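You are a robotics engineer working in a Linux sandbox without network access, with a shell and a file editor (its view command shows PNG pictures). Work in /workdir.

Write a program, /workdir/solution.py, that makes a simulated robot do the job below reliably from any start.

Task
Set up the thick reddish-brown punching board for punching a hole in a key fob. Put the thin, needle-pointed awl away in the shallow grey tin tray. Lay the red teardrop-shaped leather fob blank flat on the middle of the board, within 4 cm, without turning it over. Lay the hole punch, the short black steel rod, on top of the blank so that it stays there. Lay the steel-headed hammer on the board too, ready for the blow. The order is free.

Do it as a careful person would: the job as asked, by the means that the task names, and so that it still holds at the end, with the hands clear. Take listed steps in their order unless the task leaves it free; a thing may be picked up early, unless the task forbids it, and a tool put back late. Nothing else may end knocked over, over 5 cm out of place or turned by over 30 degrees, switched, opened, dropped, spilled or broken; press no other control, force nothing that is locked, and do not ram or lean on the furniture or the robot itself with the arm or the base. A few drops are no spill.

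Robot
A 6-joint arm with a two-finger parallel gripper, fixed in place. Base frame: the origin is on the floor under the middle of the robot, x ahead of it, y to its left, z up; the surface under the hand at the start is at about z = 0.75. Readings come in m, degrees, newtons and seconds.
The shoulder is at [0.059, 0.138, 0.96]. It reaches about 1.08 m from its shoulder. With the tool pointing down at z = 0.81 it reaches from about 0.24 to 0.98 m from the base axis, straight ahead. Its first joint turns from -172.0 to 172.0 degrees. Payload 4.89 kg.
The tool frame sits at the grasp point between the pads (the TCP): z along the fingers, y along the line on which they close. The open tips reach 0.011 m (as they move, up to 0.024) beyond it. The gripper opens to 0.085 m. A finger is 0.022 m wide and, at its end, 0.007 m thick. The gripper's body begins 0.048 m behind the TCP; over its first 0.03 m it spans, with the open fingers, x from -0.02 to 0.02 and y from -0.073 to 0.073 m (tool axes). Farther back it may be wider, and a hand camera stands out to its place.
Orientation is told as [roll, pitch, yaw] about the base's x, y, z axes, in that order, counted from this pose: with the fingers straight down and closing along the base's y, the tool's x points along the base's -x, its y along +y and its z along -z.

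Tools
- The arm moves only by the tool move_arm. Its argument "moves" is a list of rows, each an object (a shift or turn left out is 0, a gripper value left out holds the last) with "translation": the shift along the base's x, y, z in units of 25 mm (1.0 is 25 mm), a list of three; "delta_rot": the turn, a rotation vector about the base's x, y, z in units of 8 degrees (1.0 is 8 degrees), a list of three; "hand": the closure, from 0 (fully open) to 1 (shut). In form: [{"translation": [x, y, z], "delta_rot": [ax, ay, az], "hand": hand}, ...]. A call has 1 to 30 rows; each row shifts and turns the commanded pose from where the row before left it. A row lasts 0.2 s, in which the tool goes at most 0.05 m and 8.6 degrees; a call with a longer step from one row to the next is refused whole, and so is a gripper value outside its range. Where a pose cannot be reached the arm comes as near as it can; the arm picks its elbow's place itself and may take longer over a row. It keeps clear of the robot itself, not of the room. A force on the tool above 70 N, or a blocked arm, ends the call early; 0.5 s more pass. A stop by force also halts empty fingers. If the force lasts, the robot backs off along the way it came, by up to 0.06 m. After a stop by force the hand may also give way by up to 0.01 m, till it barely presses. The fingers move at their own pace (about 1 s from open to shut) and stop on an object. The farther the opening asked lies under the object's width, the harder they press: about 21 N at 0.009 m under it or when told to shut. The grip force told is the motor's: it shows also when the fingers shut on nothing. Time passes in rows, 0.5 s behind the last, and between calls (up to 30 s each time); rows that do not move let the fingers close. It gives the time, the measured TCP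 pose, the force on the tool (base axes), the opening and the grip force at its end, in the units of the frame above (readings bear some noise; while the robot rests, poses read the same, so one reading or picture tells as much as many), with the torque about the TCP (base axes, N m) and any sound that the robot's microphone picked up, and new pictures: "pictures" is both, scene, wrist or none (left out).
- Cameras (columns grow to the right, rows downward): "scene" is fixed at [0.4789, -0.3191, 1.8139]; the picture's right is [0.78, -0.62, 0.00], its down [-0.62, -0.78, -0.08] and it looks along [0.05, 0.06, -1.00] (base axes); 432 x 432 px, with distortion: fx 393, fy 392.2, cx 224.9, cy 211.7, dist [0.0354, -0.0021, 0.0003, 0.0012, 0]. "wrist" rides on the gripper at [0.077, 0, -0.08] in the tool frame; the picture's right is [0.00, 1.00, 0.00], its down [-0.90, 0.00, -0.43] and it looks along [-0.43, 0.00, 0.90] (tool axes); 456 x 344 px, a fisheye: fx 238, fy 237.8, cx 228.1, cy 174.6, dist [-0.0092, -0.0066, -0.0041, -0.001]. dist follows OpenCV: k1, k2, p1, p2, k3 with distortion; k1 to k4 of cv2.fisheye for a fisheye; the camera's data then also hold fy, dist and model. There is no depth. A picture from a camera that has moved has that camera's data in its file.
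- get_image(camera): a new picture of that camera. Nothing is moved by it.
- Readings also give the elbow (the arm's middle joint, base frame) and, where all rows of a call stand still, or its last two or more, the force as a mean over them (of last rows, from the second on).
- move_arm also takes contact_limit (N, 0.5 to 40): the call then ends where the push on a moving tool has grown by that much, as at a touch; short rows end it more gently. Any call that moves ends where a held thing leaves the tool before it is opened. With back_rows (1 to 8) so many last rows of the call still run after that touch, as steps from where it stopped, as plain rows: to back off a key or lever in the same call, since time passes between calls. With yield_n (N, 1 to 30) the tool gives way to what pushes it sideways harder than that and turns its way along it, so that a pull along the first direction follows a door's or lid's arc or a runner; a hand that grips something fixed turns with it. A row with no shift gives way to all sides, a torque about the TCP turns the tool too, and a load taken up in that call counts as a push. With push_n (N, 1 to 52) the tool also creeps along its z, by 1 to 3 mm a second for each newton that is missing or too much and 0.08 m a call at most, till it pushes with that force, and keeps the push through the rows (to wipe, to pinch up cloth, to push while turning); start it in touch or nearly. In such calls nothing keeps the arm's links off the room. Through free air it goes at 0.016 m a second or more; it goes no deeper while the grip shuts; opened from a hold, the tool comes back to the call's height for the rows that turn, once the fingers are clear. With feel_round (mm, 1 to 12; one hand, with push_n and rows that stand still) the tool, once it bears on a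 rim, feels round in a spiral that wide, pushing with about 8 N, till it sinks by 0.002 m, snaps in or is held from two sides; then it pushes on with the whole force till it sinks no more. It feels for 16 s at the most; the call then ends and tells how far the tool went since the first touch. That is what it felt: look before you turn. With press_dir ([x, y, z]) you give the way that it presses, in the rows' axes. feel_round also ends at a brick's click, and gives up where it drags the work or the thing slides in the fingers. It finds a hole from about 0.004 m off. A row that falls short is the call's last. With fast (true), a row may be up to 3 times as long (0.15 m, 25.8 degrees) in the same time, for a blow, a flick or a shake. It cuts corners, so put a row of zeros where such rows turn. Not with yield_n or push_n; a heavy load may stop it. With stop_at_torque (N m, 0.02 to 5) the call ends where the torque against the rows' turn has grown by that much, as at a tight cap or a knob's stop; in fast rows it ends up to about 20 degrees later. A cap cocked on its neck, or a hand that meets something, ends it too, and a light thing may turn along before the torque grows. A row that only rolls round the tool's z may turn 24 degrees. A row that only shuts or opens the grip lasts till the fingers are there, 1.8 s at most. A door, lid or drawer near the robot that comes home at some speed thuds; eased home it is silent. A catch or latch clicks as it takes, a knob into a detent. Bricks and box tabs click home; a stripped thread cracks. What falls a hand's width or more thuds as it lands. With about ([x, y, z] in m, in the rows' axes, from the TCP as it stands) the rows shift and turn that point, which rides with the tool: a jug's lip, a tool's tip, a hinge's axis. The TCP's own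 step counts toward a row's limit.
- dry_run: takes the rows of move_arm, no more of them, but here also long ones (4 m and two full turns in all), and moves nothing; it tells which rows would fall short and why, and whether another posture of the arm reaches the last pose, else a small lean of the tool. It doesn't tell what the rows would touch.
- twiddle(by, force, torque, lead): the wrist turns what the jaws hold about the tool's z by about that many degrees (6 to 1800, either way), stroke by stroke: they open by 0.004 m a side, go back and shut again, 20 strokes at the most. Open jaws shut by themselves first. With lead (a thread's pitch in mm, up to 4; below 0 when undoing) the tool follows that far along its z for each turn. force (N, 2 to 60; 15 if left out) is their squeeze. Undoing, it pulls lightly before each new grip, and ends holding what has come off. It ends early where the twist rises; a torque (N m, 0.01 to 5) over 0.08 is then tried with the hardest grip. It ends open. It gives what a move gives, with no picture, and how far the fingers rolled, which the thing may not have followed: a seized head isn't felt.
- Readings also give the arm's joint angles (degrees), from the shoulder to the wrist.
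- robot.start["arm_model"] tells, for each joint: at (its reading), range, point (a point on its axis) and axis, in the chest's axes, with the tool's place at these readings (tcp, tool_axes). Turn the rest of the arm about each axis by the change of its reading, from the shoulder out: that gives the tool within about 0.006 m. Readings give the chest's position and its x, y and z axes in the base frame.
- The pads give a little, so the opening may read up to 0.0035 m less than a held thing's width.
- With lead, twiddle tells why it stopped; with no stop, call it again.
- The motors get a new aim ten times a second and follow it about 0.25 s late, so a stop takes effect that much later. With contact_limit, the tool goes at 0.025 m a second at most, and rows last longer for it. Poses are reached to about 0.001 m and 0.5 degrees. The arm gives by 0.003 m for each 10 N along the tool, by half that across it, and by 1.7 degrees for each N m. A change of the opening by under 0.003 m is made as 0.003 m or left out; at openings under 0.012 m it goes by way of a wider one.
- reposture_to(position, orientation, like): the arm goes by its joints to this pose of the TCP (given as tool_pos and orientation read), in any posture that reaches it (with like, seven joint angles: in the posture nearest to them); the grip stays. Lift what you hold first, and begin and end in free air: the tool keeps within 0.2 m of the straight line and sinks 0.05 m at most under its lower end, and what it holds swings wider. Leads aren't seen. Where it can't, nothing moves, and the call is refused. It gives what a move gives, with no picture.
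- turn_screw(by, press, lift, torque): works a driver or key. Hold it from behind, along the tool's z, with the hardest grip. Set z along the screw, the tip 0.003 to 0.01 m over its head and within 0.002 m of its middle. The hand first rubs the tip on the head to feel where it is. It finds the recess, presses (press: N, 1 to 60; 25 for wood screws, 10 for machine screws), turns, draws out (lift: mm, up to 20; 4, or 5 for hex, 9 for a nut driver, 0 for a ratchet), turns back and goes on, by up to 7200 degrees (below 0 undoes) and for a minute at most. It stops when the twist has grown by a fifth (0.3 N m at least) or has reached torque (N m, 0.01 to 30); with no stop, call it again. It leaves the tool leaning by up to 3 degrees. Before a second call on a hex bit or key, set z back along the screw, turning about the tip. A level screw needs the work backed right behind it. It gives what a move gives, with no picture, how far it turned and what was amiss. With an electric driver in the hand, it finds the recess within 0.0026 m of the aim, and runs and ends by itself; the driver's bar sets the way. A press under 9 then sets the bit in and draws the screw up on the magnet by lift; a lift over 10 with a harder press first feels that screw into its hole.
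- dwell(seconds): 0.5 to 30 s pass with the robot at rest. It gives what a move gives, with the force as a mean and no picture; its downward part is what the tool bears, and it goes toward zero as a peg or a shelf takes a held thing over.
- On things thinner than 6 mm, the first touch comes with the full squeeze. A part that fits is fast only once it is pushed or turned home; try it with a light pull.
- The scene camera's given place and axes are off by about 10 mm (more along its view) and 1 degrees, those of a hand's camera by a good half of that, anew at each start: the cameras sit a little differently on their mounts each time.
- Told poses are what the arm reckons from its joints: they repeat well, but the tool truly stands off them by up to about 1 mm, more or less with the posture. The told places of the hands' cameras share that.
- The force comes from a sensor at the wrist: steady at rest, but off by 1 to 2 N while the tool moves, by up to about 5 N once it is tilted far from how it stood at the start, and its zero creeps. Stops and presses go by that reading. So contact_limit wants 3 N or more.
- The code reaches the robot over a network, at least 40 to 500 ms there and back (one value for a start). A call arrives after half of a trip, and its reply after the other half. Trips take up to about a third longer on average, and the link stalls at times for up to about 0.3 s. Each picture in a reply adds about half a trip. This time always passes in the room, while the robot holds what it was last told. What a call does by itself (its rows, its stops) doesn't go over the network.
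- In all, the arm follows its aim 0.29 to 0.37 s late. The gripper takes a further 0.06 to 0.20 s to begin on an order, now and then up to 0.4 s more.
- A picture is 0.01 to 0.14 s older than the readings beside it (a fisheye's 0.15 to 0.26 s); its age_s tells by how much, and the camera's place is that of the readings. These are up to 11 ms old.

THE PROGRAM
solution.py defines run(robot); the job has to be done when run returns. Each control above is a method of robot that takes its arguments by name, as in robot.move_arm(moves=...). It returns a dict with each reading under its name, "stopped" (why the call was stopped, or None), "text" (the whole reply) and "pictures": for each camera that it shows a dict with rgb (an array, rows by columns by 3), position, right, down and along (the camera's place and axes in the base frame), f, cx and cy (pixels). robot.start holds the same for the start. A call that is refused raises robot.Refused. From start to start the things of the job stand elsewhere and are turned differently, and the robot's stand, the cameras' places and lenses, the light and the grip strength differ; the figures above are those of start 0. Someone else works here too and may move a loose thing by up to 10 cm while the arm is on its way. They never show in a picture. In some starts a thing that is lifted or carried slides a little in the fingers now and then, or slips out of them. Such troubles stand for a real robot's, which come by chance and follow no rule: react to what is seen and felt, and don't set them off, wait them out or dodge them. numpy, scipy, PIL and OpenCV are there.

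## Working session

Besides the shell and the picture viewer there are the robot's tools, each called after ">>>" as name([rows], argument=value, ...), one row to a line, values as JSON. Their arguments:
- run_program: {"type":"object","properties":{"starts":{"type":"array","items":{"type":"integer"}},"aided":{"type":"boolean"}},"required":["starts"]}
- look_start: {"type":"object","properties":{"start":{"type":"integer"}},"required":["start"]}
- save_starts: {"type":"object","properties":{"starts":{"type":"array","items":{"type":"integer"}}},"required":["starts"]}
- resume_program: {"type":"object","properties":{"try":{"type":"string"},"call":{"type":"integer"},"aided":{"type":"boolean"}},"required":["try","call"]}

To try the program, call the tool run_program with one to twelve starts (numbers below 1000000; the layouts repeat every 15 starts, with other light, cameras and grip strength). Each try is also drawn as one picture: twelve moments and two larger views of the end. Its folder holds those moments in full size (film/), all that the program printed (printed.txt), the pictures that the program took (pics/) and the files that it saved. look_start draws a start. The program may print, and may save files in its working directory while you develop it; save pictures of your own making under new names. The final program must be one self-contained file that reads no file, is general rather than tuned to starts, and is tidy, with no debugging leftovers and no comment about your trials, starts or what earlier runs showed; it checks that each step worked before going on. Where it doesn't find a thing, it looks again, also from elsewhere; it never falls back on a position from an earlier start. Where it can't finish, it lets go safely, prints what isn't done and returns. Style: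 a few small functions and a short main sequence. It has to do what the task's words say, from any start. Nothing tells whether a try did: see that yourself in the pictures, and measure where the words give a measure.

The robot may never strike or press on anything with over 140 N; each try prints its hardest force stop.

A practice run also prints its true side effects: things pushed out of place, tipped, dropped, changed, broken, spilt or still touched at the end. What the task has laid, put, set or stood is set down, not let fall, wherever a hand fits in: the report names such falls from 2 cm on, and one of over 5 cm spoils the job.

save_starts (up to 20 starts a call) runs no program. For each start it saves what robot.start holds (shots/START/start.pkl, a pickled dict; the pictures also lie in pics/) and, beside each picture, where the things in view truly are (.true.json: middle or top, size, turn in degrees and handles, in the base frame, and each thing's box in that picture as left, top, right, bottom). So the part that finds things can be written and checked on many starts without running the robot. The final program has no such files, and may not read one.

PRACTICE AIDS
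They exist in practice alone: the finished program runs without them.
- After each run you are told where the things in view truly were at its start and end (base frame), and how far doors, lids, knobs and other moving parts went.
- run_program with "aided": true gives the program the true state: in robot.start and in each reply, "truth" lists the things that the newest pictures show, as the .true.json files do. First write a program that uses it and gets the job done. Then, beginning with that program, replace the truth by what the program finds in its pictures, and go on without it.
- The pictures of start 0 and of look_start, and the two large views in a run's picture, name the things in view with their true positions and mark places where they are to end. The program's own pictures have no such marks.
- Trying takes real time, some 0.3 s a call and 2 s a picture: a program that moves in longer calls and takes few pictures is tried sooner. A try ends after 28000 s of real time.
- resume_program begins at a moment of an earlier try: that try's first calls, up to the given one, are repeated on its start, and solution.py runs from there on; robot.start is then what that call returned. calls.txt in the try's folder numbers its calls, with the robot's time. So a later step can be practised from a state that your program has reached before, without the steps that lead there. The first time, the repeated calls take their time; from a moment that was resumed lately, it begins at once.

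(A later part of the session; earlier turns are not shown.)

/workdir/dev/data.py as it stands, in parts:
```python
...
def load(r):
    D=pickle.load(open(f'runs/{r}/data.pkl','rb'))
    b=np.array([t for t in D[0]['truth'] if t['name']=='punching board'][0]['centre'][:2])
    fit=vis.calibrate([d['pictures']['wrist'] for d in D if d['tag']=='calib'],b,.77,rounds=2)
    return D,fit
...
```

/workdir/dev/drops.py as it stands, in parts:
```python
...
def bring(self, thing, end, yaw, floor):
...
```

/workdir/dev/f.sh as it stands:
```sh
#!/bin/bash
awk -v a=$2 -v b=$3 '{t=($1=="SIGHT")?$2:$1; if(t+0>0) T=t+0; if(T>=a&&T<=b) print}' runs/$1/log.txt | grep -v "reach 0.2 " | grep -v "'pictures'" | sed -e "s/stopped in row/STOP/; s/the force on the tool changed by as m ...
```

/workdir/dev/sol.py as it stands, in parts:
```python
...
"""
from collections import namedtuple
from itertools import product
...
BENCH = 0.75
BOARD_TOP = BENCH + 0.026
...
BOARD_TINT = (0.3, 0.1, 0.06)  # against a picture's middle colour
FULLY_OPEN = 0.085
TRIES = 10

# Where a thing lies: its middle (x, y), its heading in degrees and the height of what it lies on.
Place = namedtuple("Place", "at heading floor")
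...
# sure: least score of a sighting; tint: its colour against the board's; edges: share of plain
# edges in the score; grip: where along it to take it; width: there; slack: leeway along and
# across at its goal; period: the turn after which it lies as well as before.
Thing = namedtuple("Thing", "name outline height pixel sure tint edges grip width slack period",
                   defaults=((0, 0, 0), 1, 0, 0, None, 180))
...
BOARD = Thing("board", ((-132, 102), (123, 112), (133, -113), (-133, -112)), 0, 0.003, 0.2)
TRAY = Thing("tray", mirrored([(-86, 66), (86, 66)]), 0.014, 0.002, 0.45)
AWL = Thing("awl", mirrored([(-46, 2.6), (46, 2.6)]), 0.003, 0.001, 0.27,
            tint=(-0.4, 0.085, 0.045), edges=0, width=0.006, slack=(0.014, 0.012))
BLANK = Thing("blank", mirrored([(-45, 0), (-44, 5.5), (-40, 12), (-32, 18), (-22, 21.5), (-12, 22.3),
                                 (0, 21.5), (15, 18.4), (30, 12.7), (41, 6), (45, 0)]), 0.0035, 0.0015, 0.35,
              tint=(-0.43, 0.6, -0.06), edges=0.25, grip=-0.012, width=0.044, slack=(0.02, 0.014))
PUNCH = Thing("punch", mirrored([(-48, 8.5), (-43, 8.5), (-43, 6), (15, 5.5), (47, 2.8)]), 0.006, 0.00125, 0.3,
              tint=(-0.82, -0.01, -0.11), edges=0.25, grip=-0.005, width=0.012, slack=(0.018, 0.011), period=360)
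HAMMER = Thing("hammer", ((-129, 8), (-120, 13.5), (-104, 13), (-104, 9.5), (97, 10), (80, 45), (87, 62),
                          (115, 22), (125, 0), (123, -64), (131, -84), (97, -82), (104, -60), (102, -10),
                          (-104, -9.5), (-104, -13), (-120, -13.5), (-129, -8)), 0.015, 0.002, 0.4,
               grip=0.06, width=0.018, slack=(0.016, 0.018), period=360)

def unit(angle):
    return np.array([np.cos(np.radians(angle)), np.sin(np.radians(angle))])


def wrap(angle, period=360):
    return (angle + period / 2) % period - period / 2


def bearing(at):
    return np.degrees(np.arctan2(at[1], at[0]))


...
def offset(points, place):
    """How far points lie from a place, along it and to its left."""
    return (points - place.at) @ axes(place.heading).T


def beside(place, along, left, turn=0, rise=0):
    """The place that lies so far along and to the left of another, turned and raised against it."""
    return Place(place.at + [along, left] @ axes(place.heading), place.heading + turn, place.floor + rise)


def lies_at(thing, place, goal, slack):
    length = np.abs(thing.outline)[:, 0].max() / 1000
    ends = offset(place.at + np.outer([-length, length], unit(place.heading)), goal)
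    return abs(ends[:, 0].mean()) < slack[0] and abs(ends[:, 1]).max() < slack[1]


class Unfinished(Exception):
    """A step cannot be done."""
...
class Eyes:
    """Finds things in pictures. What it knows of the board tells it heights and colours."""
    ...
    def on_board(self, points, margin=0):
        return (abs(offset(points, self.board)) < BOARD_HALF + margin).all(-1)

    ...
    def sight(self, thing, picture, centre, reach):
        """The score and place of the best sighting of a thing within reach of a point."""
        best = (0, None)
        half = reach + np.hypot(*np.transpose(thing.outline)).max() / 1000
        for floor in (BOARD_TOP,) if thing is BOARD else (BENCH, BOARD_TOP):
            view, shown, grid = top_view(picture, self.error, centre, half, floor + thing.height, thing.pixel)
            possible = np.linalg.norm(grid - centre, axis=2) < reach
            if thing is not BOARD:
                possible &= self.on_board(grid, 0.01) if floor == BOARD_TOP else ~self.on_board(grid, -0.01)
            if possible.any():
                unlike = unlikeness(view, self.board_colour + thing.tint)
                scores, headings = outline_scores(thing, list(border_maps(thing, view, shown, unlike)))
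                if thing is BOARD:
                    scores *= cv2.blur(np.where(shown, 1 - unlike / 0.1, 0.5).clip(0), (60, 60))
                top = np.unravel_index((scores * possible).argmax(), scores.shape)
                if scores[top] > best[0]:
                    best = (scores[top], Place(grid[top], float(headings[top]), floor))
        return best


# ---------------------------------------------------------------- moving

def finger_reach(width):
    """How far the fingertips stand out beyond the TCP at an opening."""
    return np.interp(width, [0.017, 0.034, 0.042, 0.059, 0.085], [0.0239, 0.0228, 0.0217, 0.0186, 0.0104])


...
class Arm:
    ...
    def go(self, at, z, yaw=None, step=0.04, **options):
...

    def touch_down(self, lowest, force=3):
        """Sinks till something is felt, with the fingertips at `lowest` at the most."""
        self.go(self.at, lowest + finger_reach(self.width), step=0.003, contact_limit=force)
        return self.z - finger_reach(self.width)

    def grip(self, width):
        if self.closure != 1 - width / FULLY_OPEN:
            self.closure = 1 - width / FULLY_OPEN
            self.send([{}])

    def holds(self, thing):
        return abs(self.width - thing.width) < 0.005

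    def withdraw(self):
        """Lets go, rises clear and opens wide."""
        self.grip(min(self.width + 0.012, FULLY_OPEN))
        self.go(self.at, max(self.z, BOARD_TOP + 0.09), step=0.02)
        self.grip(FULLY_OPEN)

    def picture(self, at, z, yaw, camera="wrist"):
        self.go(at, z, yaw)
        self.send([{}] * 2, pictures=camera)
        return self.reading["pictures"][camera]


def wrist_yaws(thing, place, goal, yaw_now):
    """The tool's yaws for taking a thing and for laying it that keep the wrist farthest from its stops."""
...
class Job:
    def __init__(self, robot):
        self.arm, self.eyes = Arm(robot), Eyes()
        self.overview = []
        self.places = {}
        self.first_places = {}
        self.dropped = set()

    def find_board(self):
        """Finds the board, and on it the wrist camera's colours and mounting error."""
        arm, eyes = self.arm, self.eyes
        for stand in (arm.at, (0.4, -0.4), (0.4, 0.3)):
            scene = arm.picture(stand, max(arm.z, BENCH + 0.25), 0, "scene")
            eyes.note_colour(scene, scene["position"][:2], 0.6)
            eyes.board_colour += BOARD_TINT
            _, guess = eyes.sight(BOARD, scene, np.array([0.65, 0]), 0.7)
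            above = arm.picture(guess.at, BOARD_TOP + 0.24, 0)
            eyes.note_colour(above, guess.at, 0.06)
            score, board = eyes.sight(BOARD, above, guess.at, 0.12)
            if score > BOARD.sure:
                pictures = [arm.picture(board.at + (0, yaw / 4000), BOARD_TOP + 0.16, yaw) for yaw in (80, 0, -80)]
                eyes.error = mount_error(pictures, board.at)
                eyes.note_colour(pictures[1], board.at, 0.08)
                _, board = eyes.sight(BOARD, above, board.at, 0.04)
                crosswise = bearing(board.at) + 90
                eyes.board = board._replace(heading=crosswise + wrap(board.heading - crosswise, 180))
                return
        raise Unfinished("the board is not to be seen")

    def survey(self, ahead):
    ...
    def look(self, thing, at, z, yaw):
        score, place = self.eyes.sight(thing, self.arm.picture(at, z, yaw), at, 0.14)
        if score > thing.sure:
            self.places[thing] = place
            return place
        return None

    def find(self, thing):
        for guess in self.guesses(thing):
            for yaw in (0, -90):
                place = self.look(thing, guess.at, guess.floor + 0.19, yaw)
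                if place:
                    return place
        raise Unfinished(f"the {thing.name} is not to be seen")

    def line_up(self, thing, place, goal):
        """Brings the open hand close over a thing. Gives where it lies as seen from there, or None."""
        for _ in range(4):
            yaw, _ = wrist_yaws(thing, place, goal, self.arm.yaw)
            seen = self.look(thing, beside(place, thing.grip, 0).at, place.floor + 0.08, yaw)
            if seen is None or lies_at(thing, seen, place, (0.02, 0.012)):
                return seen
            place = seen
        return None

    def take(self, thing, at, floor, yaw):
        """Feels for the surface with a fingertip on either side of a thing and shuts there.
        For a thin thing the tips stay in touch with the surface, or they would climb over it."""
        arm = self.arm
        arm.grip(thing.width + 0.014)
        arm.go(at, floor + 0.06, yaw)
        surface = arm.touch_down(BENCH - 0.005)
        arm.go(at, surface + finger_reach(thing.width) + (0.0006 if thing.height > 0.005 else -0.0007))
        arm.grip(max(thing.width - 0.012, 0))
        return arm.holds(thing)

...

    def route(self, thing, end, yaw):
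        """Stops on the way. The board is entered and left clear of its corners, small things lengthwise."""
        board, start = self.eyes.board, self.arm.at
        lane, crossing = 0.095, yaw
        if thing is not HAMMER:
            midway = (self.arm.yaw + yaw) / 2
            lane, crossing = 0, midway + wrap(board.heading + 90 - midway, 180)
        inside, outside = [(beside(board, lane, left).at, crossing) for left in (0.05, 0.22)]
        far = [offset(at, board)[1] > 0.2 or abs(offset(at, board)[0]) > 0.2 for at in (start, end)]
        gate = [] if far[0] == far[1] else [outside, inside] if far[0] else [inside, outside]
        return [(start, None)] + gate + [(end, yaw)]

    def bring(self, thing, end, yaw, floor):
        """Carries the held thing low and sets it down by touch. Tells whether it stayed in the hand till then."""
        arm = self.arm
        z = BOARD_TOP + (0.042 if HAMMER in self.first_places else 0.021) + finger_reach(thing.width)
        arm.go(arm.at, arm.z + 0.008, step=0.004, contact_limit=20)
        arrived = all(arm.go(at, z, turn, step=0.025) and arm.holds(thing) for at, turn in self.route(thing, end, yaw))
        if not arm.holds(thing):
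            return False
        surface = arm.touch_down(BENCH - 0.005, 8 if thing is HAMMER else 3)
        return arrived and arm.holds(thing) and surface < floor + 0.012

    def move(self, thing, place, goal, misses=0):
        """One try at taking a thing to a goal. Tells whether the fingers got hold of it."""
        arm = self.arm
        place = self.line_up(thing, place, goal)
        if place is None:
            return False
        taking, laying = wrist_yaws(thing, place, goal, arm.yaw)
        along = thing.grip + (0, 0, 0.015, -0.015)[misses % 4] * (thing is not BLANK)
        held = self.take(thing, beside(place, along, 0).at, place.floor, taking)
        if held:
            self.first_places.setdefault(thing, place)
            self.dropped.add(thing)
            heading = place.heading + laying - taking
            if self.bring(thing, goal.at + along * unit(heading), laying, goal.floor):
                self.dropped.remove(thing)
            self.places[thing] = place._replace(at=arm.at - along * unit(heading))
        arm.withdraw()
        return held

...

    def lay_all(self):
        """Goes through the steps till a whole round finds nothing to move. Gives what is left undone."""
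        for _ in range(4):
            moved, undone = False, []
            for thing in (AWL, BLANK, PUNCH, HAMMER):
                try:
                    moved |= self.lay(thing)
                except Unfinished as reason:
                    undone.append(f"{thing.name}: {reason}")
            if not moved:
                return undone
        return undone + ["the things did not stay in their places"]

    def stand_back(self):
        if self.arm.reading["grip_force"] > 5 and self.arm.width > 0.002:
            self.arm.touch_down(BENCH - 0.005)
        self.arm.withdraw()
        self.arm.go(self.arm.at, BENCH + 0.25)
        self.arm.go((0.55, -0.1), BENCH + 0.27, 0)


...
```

```bash
cd /workdir && cat > dev/t13.py <<'EOF'
import sys,pickle,glob;sys.path.insert(0,'dev')
import numpy as np,sol as S
from multiprocessing import Pool
def one(f):
    D=pickle.load(open(f,'rb')); out=[]
    d=[d for d in D if d['name']=='tray' and d['reach']==.14][0]
    e=S.Eyes(); e.error=d['error']; e.board_colour=d['colour']; e.board=S.Place(*d['board'])
    hs=np.arange(-.002,.032,.003); sc=[e.sight(S.TRAY._replace(height=h),d['picture'],np.array(d['place'][0]),.02)[0] for h in hs]
    return f.split('/')[1],np.round(d['error']*1000,1),' '.join(f'{s:.2f}' for s in sc),round(hs[np.argmax(sc)],3)
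with Pool(2) as P:
    for r in P.map(one,sorted(glob.glob('runs/01[345]*/data.pkl'))): print(*r)
EOF
python dev/t13.py
```

```text
013_start16 [-1.9 -0.1  6.2 -6.9  5.9  8.4] 0.88 0.86 0.83 0.82 0.91 0.92 0.92 0.83 0.71 0.61 0.57 0.55 0.013
013_start19 [ 3.1  1.6  2.5 -3.5  6.8 -3.3] 0.90 0.88 0.82 0.84 0.91 0.92 0.92 0.79 0.69 0.63 0.57 0.55 0.016
013_start21 [  1.8  -2.6 -10.5   0.8  -9.6  21.5] 0.71 0.69 0.68 0.67 0.67 0.77 0.89 0.93 0.93 0.87 0.76 0.69 0.022
013_start23 [  2.1  -0.7 -15.   -3.2 -10.4  21. ] 0.76 0.79 0.82 0.79 0.79 0.77 0.76 0.87 0.91 0.91 0.87 0.83 0.025
013_start25 [-2.   3.2 -8.1 -7.3 -4.2  3.9] 0.84 0.85 0.85 0.83 0.81 0.79 0.87 0.91 0.93 0.91 0.84 0.71 0.022
013_start27 [  1.8  -3.1   2.3  -1.6  15.6 -30.7] 0.83 0.82 0.78 0.84 0.89 0.93 0.92 0.77 0.59 0.54 0.47 0.47 0.013
013_start29 [ 7.9 -2.3 -1.1 -3.1 -6.   2.5] 0.83 0.81 0.78 0.82 0.92 0.94 0.94 0.90 0.81 0.64 0.52 0.50 0.016
013_start41 [  1.5  -0.2  -0.9  -5.4   4.9 -10.6] 0.80 0.81 0.73 0.76 0.74 0.79 0.81 0.81 0.73 0.63 0.53 0.51 0.019
014_start30 [ -1.7  -8.1 -12.3   2.7   7.4 -11.1] 0.87 0.88 0.73 0.73 0.77 0.86 0.85 0.81 0.72 0.64 0.50 0.45 0.001
014_start32 [  1.4  -2.2  -4.  -11.5   0.8  -9. ] 0.88 0.85 0.85 0.81 0.78 0.88 0.91 0.93 0.90 0.80 0.66 0.63 0.019
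014_start33 [  6.8   1.7  -3.6  -1.8   6.7 -13. ] 0.83 0.77 0.77 0.67 0.74 0.84 0.87 0.86 0.82 0.69 0.61 0.57 0.016
014_start35 [ 2.4  5.9  1.  -7.6 -9.6 29. ] 0.60 0.67 0.67 0.82 0.93 0.93 0.92 0.85 0.75 0.60 0.54 0.54 0.013
014_start37 [  1.1   0.7   8.6  -1.4   7.  -14.8] 0.80 0.79 0.86 0.91 0.94 0.92 0.88 0.80 0.66 0.50 0.50 0.46 0.01
014_start39 [  7.4   1.2   4.5  -8.  -11.4  39.2] 0.89 0.87 0.82 0.78 0.84 0.88 0.88 0.86 0.77 0.64 0.65 0.64 -0.002
014_start43 [-1.8 -2.5  3.8 -2.5 -9.4 18.2] 0.89 0.88 0.85 0.80 0.78 0.81 0.84 0.86 0.84 0.72 0.60 0.61 -0.002
014_start49 [ -1.9   4.8   0.4   3.6 -11.7   4.2] 0.75 0.73 0.72 0.76 0.76 0.79 0.87 0.88 0.89 0.79 0.72 0.60 0.022
015_start55 [  5.1   8.9  -4.5  -2.7 -15.7  39.6] 0.80 0.79 0.79 0.82 0.89 0.95 0.93 0.91 0.82 0.66 0.54 0.52 0.013
015_start56 [ -2.3  -4.9  -9.2  -0.4   8.3 -17.2] 0.71 0.73 0.77 0.75 0.74 0.81 0.90 0.93 0.93 0.91 0.85 0.61 0.019
015_start57 [ -1.1   1.9 -12.6 -15.9   1.3   4.4] 0.80 0.78 0.73 0.76 0.90 0.93 0.95 0.94 0.94 0.86 0.74 0.60 0.016
015_start58 [ -2.7   6.8   6.7  -7.3   8.3 -14.7] 0.76 0.79 0.79 0.77 0.77 0.70 0.72 0.86 0.90 0.90 0.88 0.75 0.022
015_start59 [-2.5  1.  -0.1 -7.7 -0.  -2.9] 0.78 0.77 0.76 0.88 0.94 0.95 0.95 0.90 0.79 0.71 0.54 0.51 0.016
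015_start60 [ 2.2  4.4 -2.3 -4.9  4.9  2.1] 0.66 0.66 0.70 0.73 0.77 0.83 0.89 0.89 0.86 0.76 0.62 0.50 0.016
```

```bash
cd /workdir && cp dev/sol.py dev/sol_v1.py && python - <<'EOF'
s=open('dev/sol.py').read()
def rep(a,b):
    global s
    assert s.count(a)==1,(s.count(a),a)
    s=s.replace(a,b)
rep("from collections import namedtuple","from collections import Counter, namedtuple")
rep("FULLY_OPEN = 0.085\nTRIES = 10\n","HOVER = BOARD_TOP + 0.08  # the hand's height with its fingertips clear of all that lies about\nFULLY_OPEN = 0.085\nTRIES = 12\n")
rep("""# edges in the score; grip: where along it to take it; width: there; slack: leeway along and
# across at its goal; period: the turn after which it lies as well as before.
Thing = namedtuple("Thing", "name outline height pixel sure tint edges grip width slack period",""",
"""# edges in the score; grip: where along it to take it; width: there; box: half the length and width
# within which its ends must lie at its goal; period: the turn after which it lies as well as before.
Thing = namedtuple("Thing", "name outline height pixel sure tint edges grip width box period",""")
rep("0.014, 0.002, 0.45)","0.014, 0.002, 0.5, box=(0.085, 0.065))")
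rep("slack=(0.014, 0.012)","box=(0.06, 0.012)")
rep("slack=(0.02, 0.014)","box=(0.065, 0.014)")
rep("slack=(0.018, 0.011)","box=(0.066, 0.011)")
rep("0.015, 0.002, 0.4,\n","0.015, 0.002, 0.45,\n")
rep("slack=(0.016, 0.018)","box=(0.149, 0.018)")
rep("""def lies_at(thing, place, goal, slack):
    length = np.abs(thing.outline)[:, 0].max() / 1000
    ends = offset(place.at + np.outer([-length, length], unit(place.heading)), goal)
    return abs(ends[:, 0].mean()) < slack[0] and abs(ends[:, 1]).max() < slack[1]
""","""def lies_within(thing, place, goal, box):
    length = np.abs(thing.outline)[:, 0].max() / 1000
    return (abs(offset(place.at + np.outer([-length, length], unit(place.heading)), goal)) < box).all()
""")
rep("""                    best = (scores[top], Place(grid[top], float(headings[top]), floor))
        return best
""","""                    best = (scores[top], Place(grid[top], float(headings[top]), floor))
        return best

    def board_in(self, picture, near):
        \"\"\"The board's place, heading to the robot's left, or None.\"\"\"
        score, board = self.sight(BOARD, picture, near, 0.12)
        left = bearing(near) + 90
        return board._replace(heading=left + wrap(board.heading - left, 180)) if score > BOARD.sure else None
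""")
rep("max(self.z, BOARD_TOP + 0.09)","max(self.z, HOVER)")
rep("""        self.dropped = set()
""","""        self.dropped = set()
        self.misses = Counter()
""")
rep("""            score, board = eyes.sight(BOARD, above, guess.at, 0.12)
            if score > BOARD.sure:
""","""            board = eyes.board_in(above, guess.at)
            if board:
""")
rep("""                _, board = eyes.sight(BOARD, above, board.at, 0.04)
                crosswise = bearing(board.at) + 90
                eyes.board = board._replace(heading=crosswise + wrap(board.heading - crosswise, 180))
                return
        raise Unfinished("the board is not to be seen")
""","""                eyes.board = eyes.board_in(above, board.at) or board
                return
        raise Unfinished("the board is not to be seen")

    def check_board(self):
        known = self.eyes.board
        seen = self.eyes.board_in(self.arm.picture(known.at, BOARD_TOP + 0.24, 0), known.at)
        if seen and np.linalg.norm(seen.at - known.at) > 0.025:
            self.eyes.board = seen
""")
rep("""            seen = self.look(thing, beside(place, thing.grip, 0).at, place.floor + 0.08, yaw)
            if seen is None or lies_at(thing, seen, place, (0.02, 0.012)):
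""","""            seen = self.look(thing, beside(place, thing.grip, 0).at, HOVER, yaw)
            if seen is None or np.linalg.norm(seen.at - place.at) < 0.025:
""")
a=s.index("    def take(self"); b=s.index("    def route(self")
s=s[:a]+'''    def by_tray(self, at):
        return TRAY in self.places and (abs(offset(at, self.places[TRAY])) < (0.14, 0.12)).all()

    def take(self, thing, at, yaw):
        """Feels for the surface with a fingertip on either side of a thing and shuts there. For a thin
        thing the tips stay in touch, or they would climb over it, but not on the tray's rim."""
        arm = self.arm
        arm.grip(thing.width + max(0.014, 2 * thing.height))
        arm.go(at, HOVER, yaw)
        surface = arm.touch_down()
        on_rim = self.by_tray(at) and surface > BENCH + 0.004
        arm.go(at, surface + finger_reach(thing.width) + (0.001 if thing.height > 0.005 or on_rim else -0.0007))
        arm.grip(max(thing.width - 0.012, 0))
        return arm.holds(thing)

    def shove(self, thing, place):
        """Pushes a thing toward open ground with the shut fingertips."""
        arm, board = self.arm, self.eyes.board
        target = board if self.eyes.on_board(place.at, -0.02) else beside(board, 0, 0.35)
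        way = bearing(target.at - place.at)
        behind = 0.016 + (np.array(thing.outline) @ unit(place.heading - way + 180) / 1000).max()
        arm.grip(0)
        arm.go(place.at - behind * unit(way), HOVER, wrap(way + 30, 180) - 30)
        arm.touch_down()
        arm.go(arm.at + 0.06 * unit(way), arm.z, step=0.003, push_n=2)
        arm.withdraw()

    def loosen(self, thing):
        """Searches afresh for a thing that the fingers keep missing and, if it can, shifts it."""
        self.misses[thing] += 1
        self.overview = []
        del self.places[thing]
        place = self.find(thing)
        if thing is not HAMMER and not self.by_tray(place.at):
            self.shove(thing, place)

'''+s[b:]
rep('''    def touch_down(self, lowest, force=3):
        """Sinks till something is felt, with the fingertips at `lowest` at the most."""
        self.go(self.at, lowest + finger_reach(self.width), step=0.003, contact_limit=force)
''','''    def touch_down(self, force=3):
        """Sinks till something is felt. Gives the height of the fingertips there."""
        self.go(self.at, BENCH - 0.005 + finger_reach(self.width), step=0.003, contact_limit=force)
''')
rep("arm.touch_down(BENCH - 0.005, 8 if","arm.touch_down(8 if")
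rep("self.arm.touch_down(BENCH - 0.005)","self.arm.touch_down()")
a=s.index("    def move(self"); b=s.index("    def lay_all(self")
s=s[:a]+'''    def move(self, thing, place, goal):
        """One try at taking a thing to a goal. After misses it is taken at other spots along it."""
        arm = self.arm
        along = thing.grip + (0, 0, 0.015, -0.015, 0)[self.misses[thing] % 5] * (thing is not BLANK)
        self.misses[thing] += 1
        place = self.line_up(thing, place, goal)
        if place is None:
            return
        taking, laying = wrist_yaws(thing, place, goal, arm.yaw)
        if self.take(thing, beside(place, along, 0).at, taking):
            self.misses[thing] = 0
            self.first_places.setdefault(thing, place)
            self.dropped.add(thing)
            if self.bring(thing, goal.at + along * unit(place.heading + laying - taking), laying, goal.floor):
                self.dropped.remove(thing)
            self.places[thing] = place._replace(at=arm.at - along * unit(place.heading + arm.yaw - taking))
        arm.withdraw()

    def goal(self, thing):
        if thing is AWL:
            return beside(self.find(TRAY), 0, 0, turn=35)
        if thing is BLANK:
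            self.check_board()
            return beside(self.eyes.board, 0, -0.008)
        if thing is PUNCH:
            return beside(self.find(BLANK), 0.01, 0, rise=BLANK.height)
        return beside(self.eyes.board, -0.005, 0.053, turn=2)

    def settled(self, thing, place, goal):
        """Whether a thing lies in its place, set down by the hand. An awl that the fingers
        cannot get at any more may lie anywhere inside the tray."""
        if thing is AWL and self.misses[AWL]:
            return lies_within(AWL, place, self.places[TRAY], TRAY.box)
        return thing not in self.dropped and lies_within(thing, place, goal, thing.box)

    def lay(self, thing):
        """Works at a thing till it is seen in its place. Tells whether it needed that."""
        for attempt in range(TRIES):
            goal, place = self.goal(thing), self.find(thing)
            if self.settled(thing, place, goal):
                return attempt > 0
            if thing is BLANK and PUNCH in self.first_places and self.eyes.on_board(self.find(PUNCH).at):
                self.move(PUNCH, self.places[PUNCH], self.first_places[PUNCH])
            elif self.misses[thing] % 5 == 4:
                self.loosen(thing)
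            else:
                self.move(thing, place, goal)
        raise Unfinished(f"the {thing.name} could not be laid in its place")

'''+s[b:]
open('dev/sol.py','w').write(s)
EOF
cat dev/sol.py dev/hooks.py dev/drops.py > solution.py && python -m pyflakes dev/sol.py 2>&1 | head; python -c "import solution"; rm -f log.txt; awk 'length>120' dev/sol.py
```

```text
python3.13: No module named pyflakes
                           "delta_rot": list((turn((i + 1) / count) * turn(i / count).inv()).as_rotvec(degrees=True) / 8)}
```

>>> run_program(starts=[55,58,61,62,63,68], aided=true)

```text
start 55: the program ran to its end; ended at 502 s after 268 calls; force stops 0; side effects: none; picture: runs/016_start55/film.png
truly, at the start (base frame, m): scratch awl middle [0.91, -0.169, 0.778], turned -83.0 degrees; tin tray top [0.56, -0.48, 0.75], turned -90.0 degrees; key fob blank middle [0.392, -0.175, 0.752], turned -175.0 degrees; punching board middle [0.874, -0.189, 0.767], turned -90.0 degrees; hole punch middle [0.503, -0.152, 0.756], turned -90.0 degrees; cobbler hammer middle [0.403, -0.597, 0.765], turned -90.0 degrees; zip slider middle [0.716, 0.159, 0.833], slid to 0.0 (shut 0.0, open 0.119); strap end middle [0.677, 0.143, 0.801], turned to -2.0 degrees (shut -70.0, open 70.0); strap end middle [0.684, 0.295, 0.82], turned to -2.5 degrees (shut -70.0, open 70.0); pouch mouth middle [0.777, 0.107, 0.807], turned to -0.0 degrees (shut 0.0, open 26.0); wrist strap middle [0.672, 0.143, 0.737]; pouch mouth middle [0.802, 0.269, 0.844], turned to -0.0 degrees (shut 0.0, open 26.0); strap end middle [0.717, 0.364, 0.823], turned to -0.4 degrees (shut -70.0, open 70.0); wrist strap middle [0.68, 0.295, 0.757]; leather pouch middle [0.771, 0.112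, 0.791], turned -7.0 degrees; leather pouch middle [0.796, 0.267, 0.825], turned -1.0 degrees
truly, at the end (base frame, m): scratch awl middle [0.553, -0.492, 0.754], turned -57.0 degrees; tin tray top [0.563, -0.485, 0.75], turned -89.0 degrees; key fob blank middle [0.885, -0.187, 0.777], turned 90.0 degrees; punching board middle [0.874, -0.189, 0.767], turned -90.0 degrees; hole punch middle [0.885, -0.173, 0.785], turned -180.0 degrees; cobbler hammer middle [0.832, -0.19, 0.791], turned -90.0 degrees; strap end middle [0.677, 0.143, 0.801], turned to -2.3 degrees (shut -70.0, open 70.0); zip slider middle [0.716, 0.159, 0.833], slid to 0.0 (shut 0.0, open 0.119); pouch mouth middle [0.777, 0.107, 0.807], turned to -0.0 degrees (shut 0.0, open 26.0); wax lump middle [0.775, -0.301, 0.78], turned -90.0 degrees; leather pouch middle [0.771, 0.112, 0.791], turned -7.0 degrees; wrist strap middle [0.673, 0.143, 0.737]; steel plate middle [0.808, -0.24, 0.754], turned -90.0 degrees; wrist strap middle [0.852, 0.113, 0.814]; pouch mouth middle [0.879, 0.063, 0.803], turned to 0.0 degrees (shut 0.0, open 26.0); strapless pouch middle [0.878, 0.064, 0.786], turned 31.0 degrees
truly, parts that move: zip slider slides from 0 (shut) to 119 (open) mm: 0 at the start, 0 to 0 on the way, 0 at the end; strap end turns from -70 (shut) to 70 (open) degrees: -2 at the start, -2 to -2 on the way, -2 at the end; strap end turns from -70 (shut) to 70 (open) degrees: -2.5 at the start, -2.5 to -2.5 on the way, -2.5 at the end; pouch mouth turns from 0 (shut) to 26 (open) degrees: -0 at the start, -0 to -0 on the way, -0 at the end; pouch mouth turns from 0 (shut) to 26 (open) degrees: -0 at the start, -0 to -0 on the way, -0 at the end; strap end turns from -70 (shut) to 70 (open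) degrees: -0.4 at the start, -0.4 to -0.4 on the way, -0.4 at the end; strap end turns from -70 (shut) to 70 (open) degrees: -1.5 at the start, -2.3 to 0 on the way, -2.3 at the end; pouch mouth turns from 0 (shut) to 26 (open) degrees: -0 at the start, -0 to -0 on the way, -0 at the end
Done: all four things are in their places.
survey DROP bring:awl@85 DROP bring:awl@115 DROP bring:blank@194 DROP bring:blank@221 DROP bring:punch@297 DROP bring:punch@325 DROP bring:hammer@405 DROP bring:hammer@434

start 58: the program ran to its end; ended at 507 s after 263 calls; force stops 0; side effects: none; picture: runs/016_start58/film.png
truly, at the start (base frame, m): scratch awl middle [0.91, -0.119, 0.778], turned -83.0 degrees; tin tray top [0.507, -0.351, 0.75], turned 86.0 degrees; key fob blank middle [0.448, -0.166, 0.752], turned -21.0 degrees; punching board middle [0.874, -0.139, 0.767], turned -90.0 degrees; hole punch middle [0.503, -0.102, 0.756], turned -90.0 degrees; cobbler hammer middle [0.408, -0.673, 0.765], turned -99.0 degrees; tin tray middle [0.507, -0.351, 0.757], turned 86.0 degrees
truly, at the end (base frame, m): scratch awl middle [0.512, -0.373, 0.754], turned 105.0 degrees; tin tray top [0.508, -0.356, 0.75], turned 85.0 degrees; key fob blank middle [0.886, -0.139, 0.777], turned -93.0 degrees; punching board middle [0.874, -0.139, 0.767], turned -90.0 degrees; hole punch middle [0.884, -0.151, 0.785], turned -179.0 degrees; cobbler hammer middle [0.832, -0.14, 0.791], turned -88.0 degrees; wax lump middle [0.775, -0.251, 0.78], turned -90.0 degrees; tin tray middle [0.508, -0.356, 0.757], turned 85.0 degrees; strap end middle [0.677, 0.193, 0.801], turned to -2.3 degrees (shut -70.0, open 70.0); steel plate middle [0.808, -0.19, 0.754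], turned -90.0 degrees; zip slider middle [0.716, 0.209, 0.833], slid to 0.0 (shut 0.0, open 0.119); pouch mouth middle [0.777, 0.157, 0.807], turned to -0.0 degrees (shut 0.0, open 26.0); leather pouch middle [0.771, 0.162, 0.791], turned -7.0 degrees; wrist strap middle [0.673, 0.193, 0.737]; pouch mouth middle [0.879, 0.113, 0.803], turned to -0.0 degrees (shut 0.0, open 26.0); wrist strap middle [0.852, 0.163, 0.814]
truly, parts that move: strap end turns from -70 (shut) to 70 (open) degrees: -1.5 at the start, -2.3 to 0 on the way, -2.3 at the end; pouch mouth turns from 0 (shut) to 26 (open) degrees: -0 at the start, -0 to -0 on the way, -0 at the end; pouch mouth turns from 0 (shut) to 26 (open) degrees: -0 at the start, -0 to -0 on the way, -0 at the end; pouch mouth turns from 0 (shut) to 26 (open) degrees: -0 at the start, -0 to -0 on the way, -0 at the end; strap end turns from -70 (shut) to 70 (open) degrees: -1.5 at the start, -1.8 to -1.5 on the way, -1.8 at the end; strap end turns from -70 (shut) to 70 (open) degrees: -0.9 at the start, -0.9 to -0.6 on the way, -0.6 at the end; zip slider slides from 0 (shut) to 109 (open) mm: -0 at the start, -0 to -0 on the way, -0 at the end; zip slider slides from 0 (shut) to 122 (open) mm: 0 at the start, 0 to 0 on the way, 0 at the end
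Done: all four things are in their places.
survey DROP bring:awl@87 DROP bring:awl@118 take:awl@141 DROP bring:blank@186 DROP bring:blank@216 DROP bring:punch@294 DROP bring:punch@323 bring:hammer@398 DROP bring:hammer@438

start 61: the program ran to its end; ended at 665 s after 318 calls; force stops 0; side effects: cobbler hammer was let fall 4 cm into its place; picture: runs/016_start61/film.png
truly, at the start (base frame, m): scratch awl middle [0.91, -0.118, 0.778], turned -83.0 degrees; tin tray top [0.56, -0.43, 0.75], turned -90.0 degrees; key fob blank middle [0.424, -0.263, 0.752], turned -97.0 degrees; punching board middle [0.874, -0.139, 0.767], turned -90.0 degrees; hole punch middle [0.503, -0.102, 0.756], turned -90.0 degrees; cobbler hammer middle [0.403, -0.547, 0.765], turned -90.0 degrees; zip slider middle [0.716, 0.209, 0.833], slid to 0.0 (shut 0.0, open 0.119); strap end middle [0.677, 0.193, 0.801], turned to -2.0 degrees (shut -70.0, open 70.0); pouch mouth middle [0.777, 0.157, 0.807], turned to -0.0 degrees (shut 0.0, open 26.0); strap end middle [0.684, 0.345, 0.82], turned to -2.5 degrees (shut -70.0, open 70.0); wrist strap middle [0.672, 0.193, 0.737]; leather pouch middle [0.771, 0.162, 0.791], turned -7.0 degrees; pouch mouth middle [0.801, 0.319, 0.844], turned to -0.0 degrees (shut 0.0, open 26.0); wrist strap middle [0.852, 0.163, 0.814]; leather pouch middle [0.796, 0.317, 0.825], turned -1.0 degrees; wrist strap middle [0.68, 0.345, 0.757]
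truly, at the end (base frame, m): scratch awl middle [0.547, -0.427, 0.754], turned 123.0 degrees; tin tray top [0.558, -0.421, 0.75], turned -92.0 degrees; key fob blank middle [0.886, -0.144, 0.777], turned 84.0 degrees; punching board middle [0.874, -0.139, 0.767], turned -90.0 degrees; hole punch middle [0.888, -0.133, 0.785], turned 177.0 degrees; cobbler hammer middle [0.83, -0.137, 0.791], turned -90.0 degrees; wax lump middle [0.775, -0.251, 0.78], turned -90.0 degrees; steel plate middle [0.808, -0.19, 0.754], turned -90.0 degrees; strap end middle [0.677, 0.193, 0.801], turned to -2.4 degrees (shut -70.0, open 70.0); zip slider middle [0.716, 0.209, 0.833], slid to 0.0 (shut 0.0, open 0.119); pouch mouth middle [0.776, 0.157, 0.807], turned to -0.0 degrees (shut 0.0, open 26.0); leather pouch middle [0.771, 0.162, 0.791], turned -7.0 degrees; tin tray middle [0.558, -0.421, 0.757], turned -92.0 degrees; wrist strap middle [0.673, 0.193, 0.737]; pouch mouth middle [0.879, 0.113, 0.803], turned to -0.0 degrees (shut 0.0, open 26.0); wrist strap middle [0.852, 0.163, 0.814]
truly, parts that move: zip slider slides from 0 (shut) to 119 (open) mm: 0 at the start, 0 to 0 on the way, 0 at the end; strap end turns from -70 (shut) to 70 (open) degrees: -2 at the start, -2 to -2 on the way, -2 at the end; pouch mouth turns from 0 (shut) to 26 (open) degrees: -0 at the start, -0 to -0 on the way, -0 at the end; strap end turns from -70 (shut) to 70 (open) degrees: -2.5 at the start, -2.5 to -2.5 on the way, -2.5 at the end; pouch mouth turns from 0 (shut) to 26 (open) degrees: -0 at the start, -0 to -0 on the way, -0 at the end; pouch mouth turns from 0 (shut) to 26 (open) degrees: -0 at the start, -0 to -0 on the way, -0 at the end; strap end turns from -70 (shut) to 70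 (open) degrees: -1.5 at the start, -2.4 to 0 on the way, -2.4 at the end; pouch mouth turns from 0 (shut) to 26 (open) degrees: -0 at the start, -0 to -0 on the way, -0 at the end
Done: all four things are in their places.
survey DROP bring:awl@93 bring:awl@123 bring:awl@154 DROP bring:blank@244 DROP bring:blank@280 bring:blank@313 DROP bring:punch@398 DROP bring:punch@432 bring:punch@467 DROP bring:hammer@559 DROP bring:hammer@590

start 62: the program ran to its end; ended at 1195 s after 491 calls; force stops 0; side effects: scratch awl was let fall 5 cm into its place; picture: runs/016_start62/film.png
truly, at the start (base frame, m): scratch awl middle [0.96, -0.169, 0.778], turned -83.0 degrees; tin tray top [0.493, -0.352, 0.75], turned -90.0 degrees; key fob blank middle [0.636, -0.458, 0.752], turned 117.0 degrees; punching board middle [0.924, -0.189, 0.767], turned -90.0 degrees; hole punch middle [0.553, -0.152, 0.756], turned -90.0 degrees; cobbler hammer middle [0.485, -0.717, 0.765], turned -100.0 degrees; tin tray middle [0.493, -0.352, 0.757], turned -90.0 degrees
truly, at the end (base frame, m): scratch awl middle [0.483, -0.362, 0.754], turned 125.0 degrees; tin tray top [0.493, -0.352, 0.75], turned -90.0 degrees; key fob blank middle [0.924, -0.191, 0.777], turned 88.0 degrees; punching board middle [0.924, -0.189, 0.767], turned -90.0 degrees; hole punch middle [0.92, -0.177, 0.785], turned -13.0 degrees; cobbler hammer middle [0.883, -0.191, 0.791], turned -90.0 degrees; tin tray middle [0.493, -0.352, 0.757], turned -90.0 degrees; strap end middle [0.727, 0.143, 0.8], turned to -2.9 degrees (shut -70.0, open 70.0); zip slider middle [0.766, 0.159, 0.832], slid to 0.0 (shut 0.0, open 0.119); pouch mouth middle [0.826, 0.107, 0.807], turned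 to -0.0 degrees (shut 0.0, open 26.0); wrist strap middle [0.723, 0.143, 0.737]; wax lump middle [0.826, -0.301, 0.78], turned -90.0 degrees; leather pouch middle [0.821, 0.112, 0.791], turned -7.0 degrees; steel plate middle [0.858, -0.24, 0.754], turned -90.0 degrees
truly, parts that move: strap end turns from -70 (shut) to 70 (open) degrees: -1.5 at the start, -2.9 to 0 on the way, -2.9 at the end; pouch mouth turns from 0 (shut) to 26 (open) degrees: -0 at the start, -0 to -0 on the way, -0 at the end; strap end turns from -70 (shut) to 70 (open) degrees: -1.5 at the start, -1.7 to -1.5 on the way, -1.7 at the end; strap end turns from -70 (shut) to 70 (open) degrees: -0.9 at the start, -1 to -0.5 on the way, -0.5 at the end; zip slider slides from 0 (shut) to 109 (open) mm: -0 at the start, -0 to -0 on the way, -0 at the end; zip slider slides from 0 (shut) to 122 (open) mm: 0 at the start, 0 to 0 on the way, 0 at the end; pouch mouth turns from 0 (shut) to 26 (open) degrees: -0 at the start, -0 to -0 on the way, -0 at the end; pouch mouth turns from 0 (shut) to 26 (open) degrees: -0 at the start, -0 to -0 on the way, 0 at the end
Done: all four things are in their places.
survey take:awl@93 bring:awl@132 DROP bring:awl@180 bring:blank@274 bring:blank@311 bring:blank@357 DROP bring:punch@454 DROP bring:punch@492 bring:punch@528 bring:hammer@627 DROP bring:hammer@668 bring:hammer@707 take:blank@856 take:blank@894 take:blank@932 take:blank@971 survey shove:blank@1051

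start 63: the program ran to its end; ended at 633 s after 301 calls; force stops 0; side effects: none; picture: runs/016_start63/film.png
truly, at the start (base frame, m): scratch awl middle [0.91, -0.169, 0.778], turned -83.0 degrees; tin tray top [0.562, -0.511, 0.75], turned 172.0 degrees; key fob blank middle [0.499, -0.303, 0.752], turned -132.0 degrees; punching board middle [0.874, -0.189, 0.767], turned -90.0 degrees; hole punch middle [0.503, -0.152, 0.756], turned -90.0 degrees; cobbler hammer middle [0.403, -0.597, 0.765], turned -90.0 degrees; wax lump middle [0.775, -0.301, 0.78], turned -90.0 degrees; steel plate middle [0.808, -0.24, 0.754], turned -90.0 degrees; tin tray middle [0.562, -0.511, 0.757], turned 172.0 degrees; ring tab middle [0.794, -0.49, 0.753], turned 10.0 degrees; wrist strap middle [0.907, -0.389, 0.76]; leather blank middle [0.813, -0.524, 0.751], turned -90.0 degrees
truly, at the end (base frame, m): scratch awl middle [0.558, -0.502, 0.754], turned -151.0 degrees; tin tray top [0.562, -0.511, 0.75], turned 172.0 degrees; key fob blank middle [0.883, -0.188, 0.777], turned 89.0 degrees; punching board middle [0.874, -0.189, 0.767], turned -90.0 degrees; hole punch middle [0.886, -0.174, 0.785], turned 173.0 degrees; cobbler hammer middle [0.832, -0.194, 0.791], turned -86.0 degrees; strap end middle [0.677, 0.143, 0.801], turned to -2.4 degrees (shut -70.0, open 70.0); zip slider middle [0.716, 0.159, 0.833], slid to 0.0 (shut 0.0, open 0.119); pouch mouth middle [0.776, 0.107, 0.807], turned to -0.0 degrees (shut 0.0, open 26.0); wax lump middle [0.775, -0.301, 0.78], turned -90.0 degrees; leather pouch middle [0.771, 0.112, 0.791], turned -7.0 degrees; wrist strap middle [0.673, 0.143, 0.737]; steel plate middle [0.808, -0.24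, 0.754], turned -90.0 degrees; wrist strap middle [0.852, 0.113, 0.814]; pouch mouth middle [0.879, 0.063, 0.803], turned to 0.0 degrees (shut 0.0, open 26.0); strapless pouch middle [0.878, 0.064, 0.786], turned 31.0 degrees
truly, parts that move: strap end turns from -70 (shut) to 70 (open) degrees: -1.5 at the start, -1.8 to -1.5 on the way, -1.8 at the end; pouch mouth turns from 0 (shut) to 26 (open) degrees: -0 at the start, -0 to -0 on the way, 0 at the end; strap end turns from -70 (shut) to 70 (open) degrees: -0.9 at the start, -0.9 to -0.6 on the way, -0.6 at the end; pouch mouth turns from 0 (shut) to 26 (open) degrees: -0 at the start, -0 to -0 on the way, -0 at the end; strap end turns from -70 (shut) to 70 (open) degrees: -1.5 at the start, -2.4 to 0 on the way, -2.4 at the end; pouch mouth turns from 0 (shut) to 26 (open) degrees: -0 at the start, -0 to -0 on the way, 0 at the end; zip slider slides from 0 (shut) to 109 (open) mm: -0 at the start, -0 to -0 on the way, -0 at the end; zip slider slides from 0 (shut) to 122 (open) mm: 0 at the start, 0 to 0 on the way, 0 at the end
Done: all four things are in their places.
survey DROP bring:awl@90 DROP bring:awl@133 DROP bring:blank@222 DROP bring:blank@255 DROP bring:punch@339 DROP bring:punch@370 DROP bring:hammer@459 DROP bring:hammer@492

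start 68: the program ran to its end; ended at 584 s after 315 calls; force stops 0; side effects: wax was pushed out of place; picture: runs/016_start68/film.png
truly, at the start (base frame, m): scratch awl middle [0.96, -0.168, 0.778], turned -83.0 degrees; tin tray top [0.499, -0.374, 0.75], turned 94.0 degrees; key fob blank middle [0.586, -0.235, 0.752], turned -22.0 degrees; punching board middle [0.924, -0.189, 0.767], turned -90.0 degrees; hole punch middle [0.553, -0.152, 0.756], turned -90.0 degrees; cobbler hammer middle [0.453, -0.597, 0.765], turned -90.0 degrees; tin tray middle [0.499, -0.374, 0.757], turned 94.0 degrees
truly, at the end (base frame, m): scratch awl middle [0.492, -0.379, 0.754], turned -51.0 degrees; tin tray top [0.499, -0.374, 0.75], turned 94.0 degrees; key fob blank middle [0.945, -0.186, 0.777], turned -89.0 degrees; punching board middle [0.924, -0.189, 0.767], turned -90.0 degrees; hole punch middle [0.943, -0.197, 0.785], turned -175.0 degrees; cobbler hammer middle [0.895, -0.185, 0.791], turned -88.0 degrees; strap end middle [0.727, 0.143, 0.801], turned to -2.3 degrees (shut -70.0, open 70.0); zip slider middle [0.766, 0.159, 0.833], slid to 0.0 (shut 0.0, open 0.119); tin tray middle [0.499, -0.374, 0.757], turned 94.0 degrees; pouch mouth middle [0.826, 0.107, 0.807], turned to -0.0 degrees (shut 0.0, open 26.0); wrist strap middle [0.723, 0.143, 0.737]; leather pouch middle [0.821, 0.112, 0.791], turned -7.0 degrees; steel plate middle [0.858, -0.24, 0.754], turned -90.0 degrees
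truly, parts that move: strap end turns from -70 (shut) to 70 (open) degrees: -1.5 at the start, -1.8 to -1.5 on the way, -1.8 at the end; pouch mouth turns from 0 (shut) to 26 (open) degrees: -0 at the start, -0 to -0 on the way, -0 at the end; strap end turns from -70 (shut) to 70 (open) degrees: -0.9 at the start, -0.9 to -0.6 on the way, -0.6 at the end; strap end turns from -70 (shut) to 70 (open) degrees: -1.5 at the start, -2.3 to 0 on the way, -2.3 at the end; zip slider slides from 0 (shut) to 109 (open) mm: -0 at the start, -0 to -0 on the way, -0 at the end; zip slider slides from 0 (shut) to 122 (open) mm: 0 at the start, 0 to 0 on the way, 0 at the end; pouch mouth turns from 0 (shut) to 26 (open) degrees: -0 at the start, -0 to -0 on the way, -0 at the end; pouch mouth turns from 0 (shut) to 26 (open) degrees: -0 at the start, -0 to -0 on the way, -0 at the end
Done: all four things are in their places.
survey DROP bring:awl@83 bring:awl@110 bring:awl@150 bring:blank@222 bring:blank@251 bring:blank@278 take:blank@302 DROP bring:punch@382 DROP bring:punch@410 DROP bring:hammer@488 DROP bring:hammer@517
```

```bash
cd /workdir && grep -E "SIGHT.* board" runs/016_start68/log.txt | cut -c1-140; dev/f.sh 016_start68 470 584 | grep -vE "^ +[0-9.]+ 1  " | head -70
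```

```text
SIGHT 1.9 board reach 0.7 score 0.59 ([0.947, -0.186], 270.0, 0.776) err 3 -23.0 ang 0 z 0.767
SIGHT 9.0 board reach 0.12 score 0.34 ([0.935, -0.183], 270.0, 0.776) err 6 -11.0 ang 0 z 0.767
SIGHT 9.0 board reach 0.12 score 0.34 ([0.938, -0.189], 270.0, 0.776) err 0 -14.0 ang 0 z 0.767
SIGHT 196.9 board reach 0.12 score 0.43 ([0.929, -0.186], 272.0, 0.776) err 3 -5.1 ang 2 z 0.767
SIGHT 229.3 board reach 0.12 score 0.45 ([0.929, -0.186], 272.0, 0.776) err 3 -5.1 ang 2 z 0.767
SIGHT 258.3 board reach 0.12 score 0.45 ([0.926, -0.189], 270.0, 0.776) err 0 -2.0 ang 0 z 0.767
SIGHT 285.0 board reach 0.12 score 0.44 ([0.926, -0.189], 270.0, 0.776) err 0 -2.0 ang 0 z 0.767
SIGHT 310.4 board reach 0.12 score 0.45 ([0.929, -0.189], 272.0, 0.776) err -0 -5.0 ang 2 z 0.767
SIGHT 347.2 board reach 0.12 score 0.37 ([0.926, -0.189], 270.0, 0.776) err 0 -2.0 ang 0 z 0.767
SIGHT 568.8 board reach 0.12 score 0.37 ([0.929, -0.189], 272.0, 0.776) err -0 -5.0 ang 2 z 0.767
    474.9 31 cl3 [0.4444, -0.5424, 0.7716] [0.2, 0.4, -90.1] F [0.1, 0.3, 0.6] w 0.0483 STOP 30: 
<< take True
>> bring hammer
    478.6 3 cl20 [0.443, -0.5421, 0.7836] [-0.4, -0.4, -90.1] F [0.3, 0.2, -4.1] w 0.0173  
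    479.9 3  [0.4435, -0.5418, 0.842] [0.1, 0.3, -90.1] F [0.2, -0.3, -4.4] w 0.0173  
    485.8 22  [0.7188, -0.0931, 0.8417] [0.3, 0.1, -88.0] F [-0.6, -0.4, -3.7] w 0.0166  
    487.0 3  [0.791, -0.094, 0.8419] [0.3, 0.1, -88.0] F [-0.2, 0.2, -3.1] w 0.0166  
DROP hammer [ 0.7909 -0.0941]
<< bring False
    495.8 13  [0.7941, -0.1534, 0.9406] [0.1, 0.0, 0.2] F [0.3, 0.3, -0.3] w 0.0848  
SIGHT 496.8 hammer reach 0.14 score 0.74 ([0.805, -0.146], 96.0, 0.75) err -2 8.2 ang 2 z 0.78
    500.7 13  [0.7991, -0.0852, 0.8557] [-0.2, 0.0, -84.0] F [0.8, 0.0, 0.0] w 0.0848  
SIGHT 501.7 hammer reach 0.14 score 0.70 ([0.801, -0.154], 96.0, 0.75) err 6 3.1 ang 2 z 0.78
>> take hammer
    509.9 31 cl3 [0.7944, -0.0948, 0.7972] [-0.1, 0.0, -83.9] F [-0.8, 0.3, 0.8] w 0.0477 STOP 23: 
<< take True
>> bring hammer
    513.7 3 cl20 [0.7943, -0.0948, 0.8098] [-0.2, -0.1, -84.2] F [0.1, 0.5, -3.5] w 0.0173  
    514.8 2  [0.794, -0.0949, 0.8412] [-0.1, 0.3, -84.2] F [-0.1, 0.5, -4.2] w 0.0173  
DROP hammer [ 0.8169 -0.1048]
<< bring False
    523.7 13  [0.8219, -0.1646, 0.9397] [0.2, -0.2, 0.1] F [0.3, 0.3, -0.6] w 0.0848  
SIGHT 524.8 hammer reach 0.14 score 0.70 ([0.83, -0.149], 96.0, 0.75) err -10 8.9 ang -1 z 0.788
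    528.9 13  [0.8231, -0.0894, 0.8558] [0.0, -0.2, -84.0] F [0.0, -0.2, -0.2] w 0.0848  
SIGHT 529.9 hammer reach 0.14 score 0.65 ([0.824, -0.167], 94.0, 0.75) err 8 1.0 ang -3 z 0.788
>> take hammer
    538.0 31 cl3 [0.8201, -0.1067, 0.797] [0.1, -0.1, -85.9] F [-0.7, 0.0, 0.9] w 0.048 STOP 22: 
<< take True
>> bring hammer
    541.8 3 cl20 [0.8191, -0.1074, 0.808] [-0.1, -0.3, -85.9] F [-0.2, 0.3, -4.1] w 0.0173  
    542.9 2  [0.8189, -0.1072, 0.8426] [-0.1, 0.1, -85.9] F [-0.6, 0.5, -3.5] w 0.0173  
    544.1 3  [0.8829, -0.1341, 0.8422] [0.1, -0.2, -87.7] F [0.5, 0.2, -4.1] w 0.0173  
    547.8 25 cl8 [0.8824, -0.1341, 0.8045] [0.5, 0.4, -87.5] F [-1.1, 0.4, -1.1] w 0.0173 STOP 16: 
<< bring True
    550.3 3  [0.8825, -0.1336, 0.856] [0.0, -0.1, -88.0] F [0.0, 0.5, -1.1] w 0.0291  
    555.2 13  [0.8857, -0.1935, 0.9401] [0.3, -0.3, 0.1] F [-0.1, 0.3, 0.1] w 0.0851  
SIGHT 556.3 hammer reach 0.14 score 0.60 ([0.883, -0.184], 92.0, 0.776) err -1 -1.9 ang 0 z 0.791
<< lay True
>> lay awl
    559.9 11  [0.4989, -0.3723, 0.9402] [0.1, -0.2, 0.0] F [0.0, 0.2, -0.4] w 0.0851  
SIGHT 561.0 tray reach 0.14 score 0.84 ([0.5, -0.372], 4.0, 0.75) err -1 -1.9 ang -180 z 0.75
SIGHT 563.2 awl reach 0.14 score 0.49 ([0.503, -0.368], 220.0, 0.75) err 16 1.1 ang -179 z 0.754
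<< lay False
>> lay blank
    567.7 13  [0.9381, -0.1879, 1.017] [-3.5, -8.5, 0.3] F [-0.1, 0.1, -0.7] w 0.0851  
SIGHT 568.8 board reach 0.12 score 0.37 ([0.929, -0.189], 272.0, 0.776) err -0 -5.0 ang 2 z 0.767
    571.0 2  [0.9428, -0.1861, 0.9654] [-2.3, -6.8, 0.1] F [-0.1, 0.2, -0.1] w 0.0851  
SIGHT 572.1 blank reach 0.14 score 0.71 ([0.943, -0.188], 272.0, 0.776) err -2 2.4 ang 1 z 0.777
<< lay False
>> lay punch
SIGHT 574.3 blank reach 0.14 score 0.70 ([0.943, -0.186], 272.0, 0.776) err -0 2.3 ang 1 z 0.777
SIGHT 576.6 punch reach 0.14 score 0.39 ([0.943, -0.195], 272.0, 0.776) err 2 0.1 ang -3 z 0.785
<< lay False
>> lay hammer
    578.1 2  [0.8822, -0.1841, 0.9653] [-0.3, -0.3, 0.0] F [0.1, 0.1, 0.0] w 0.0851  
SIGHT 579.2 hammer reach 0.14 score 0.60 ([0.885, -0.184], 92.0, 0.776) err -1 0.1 ang 0 z 0.791
<< lay False
```

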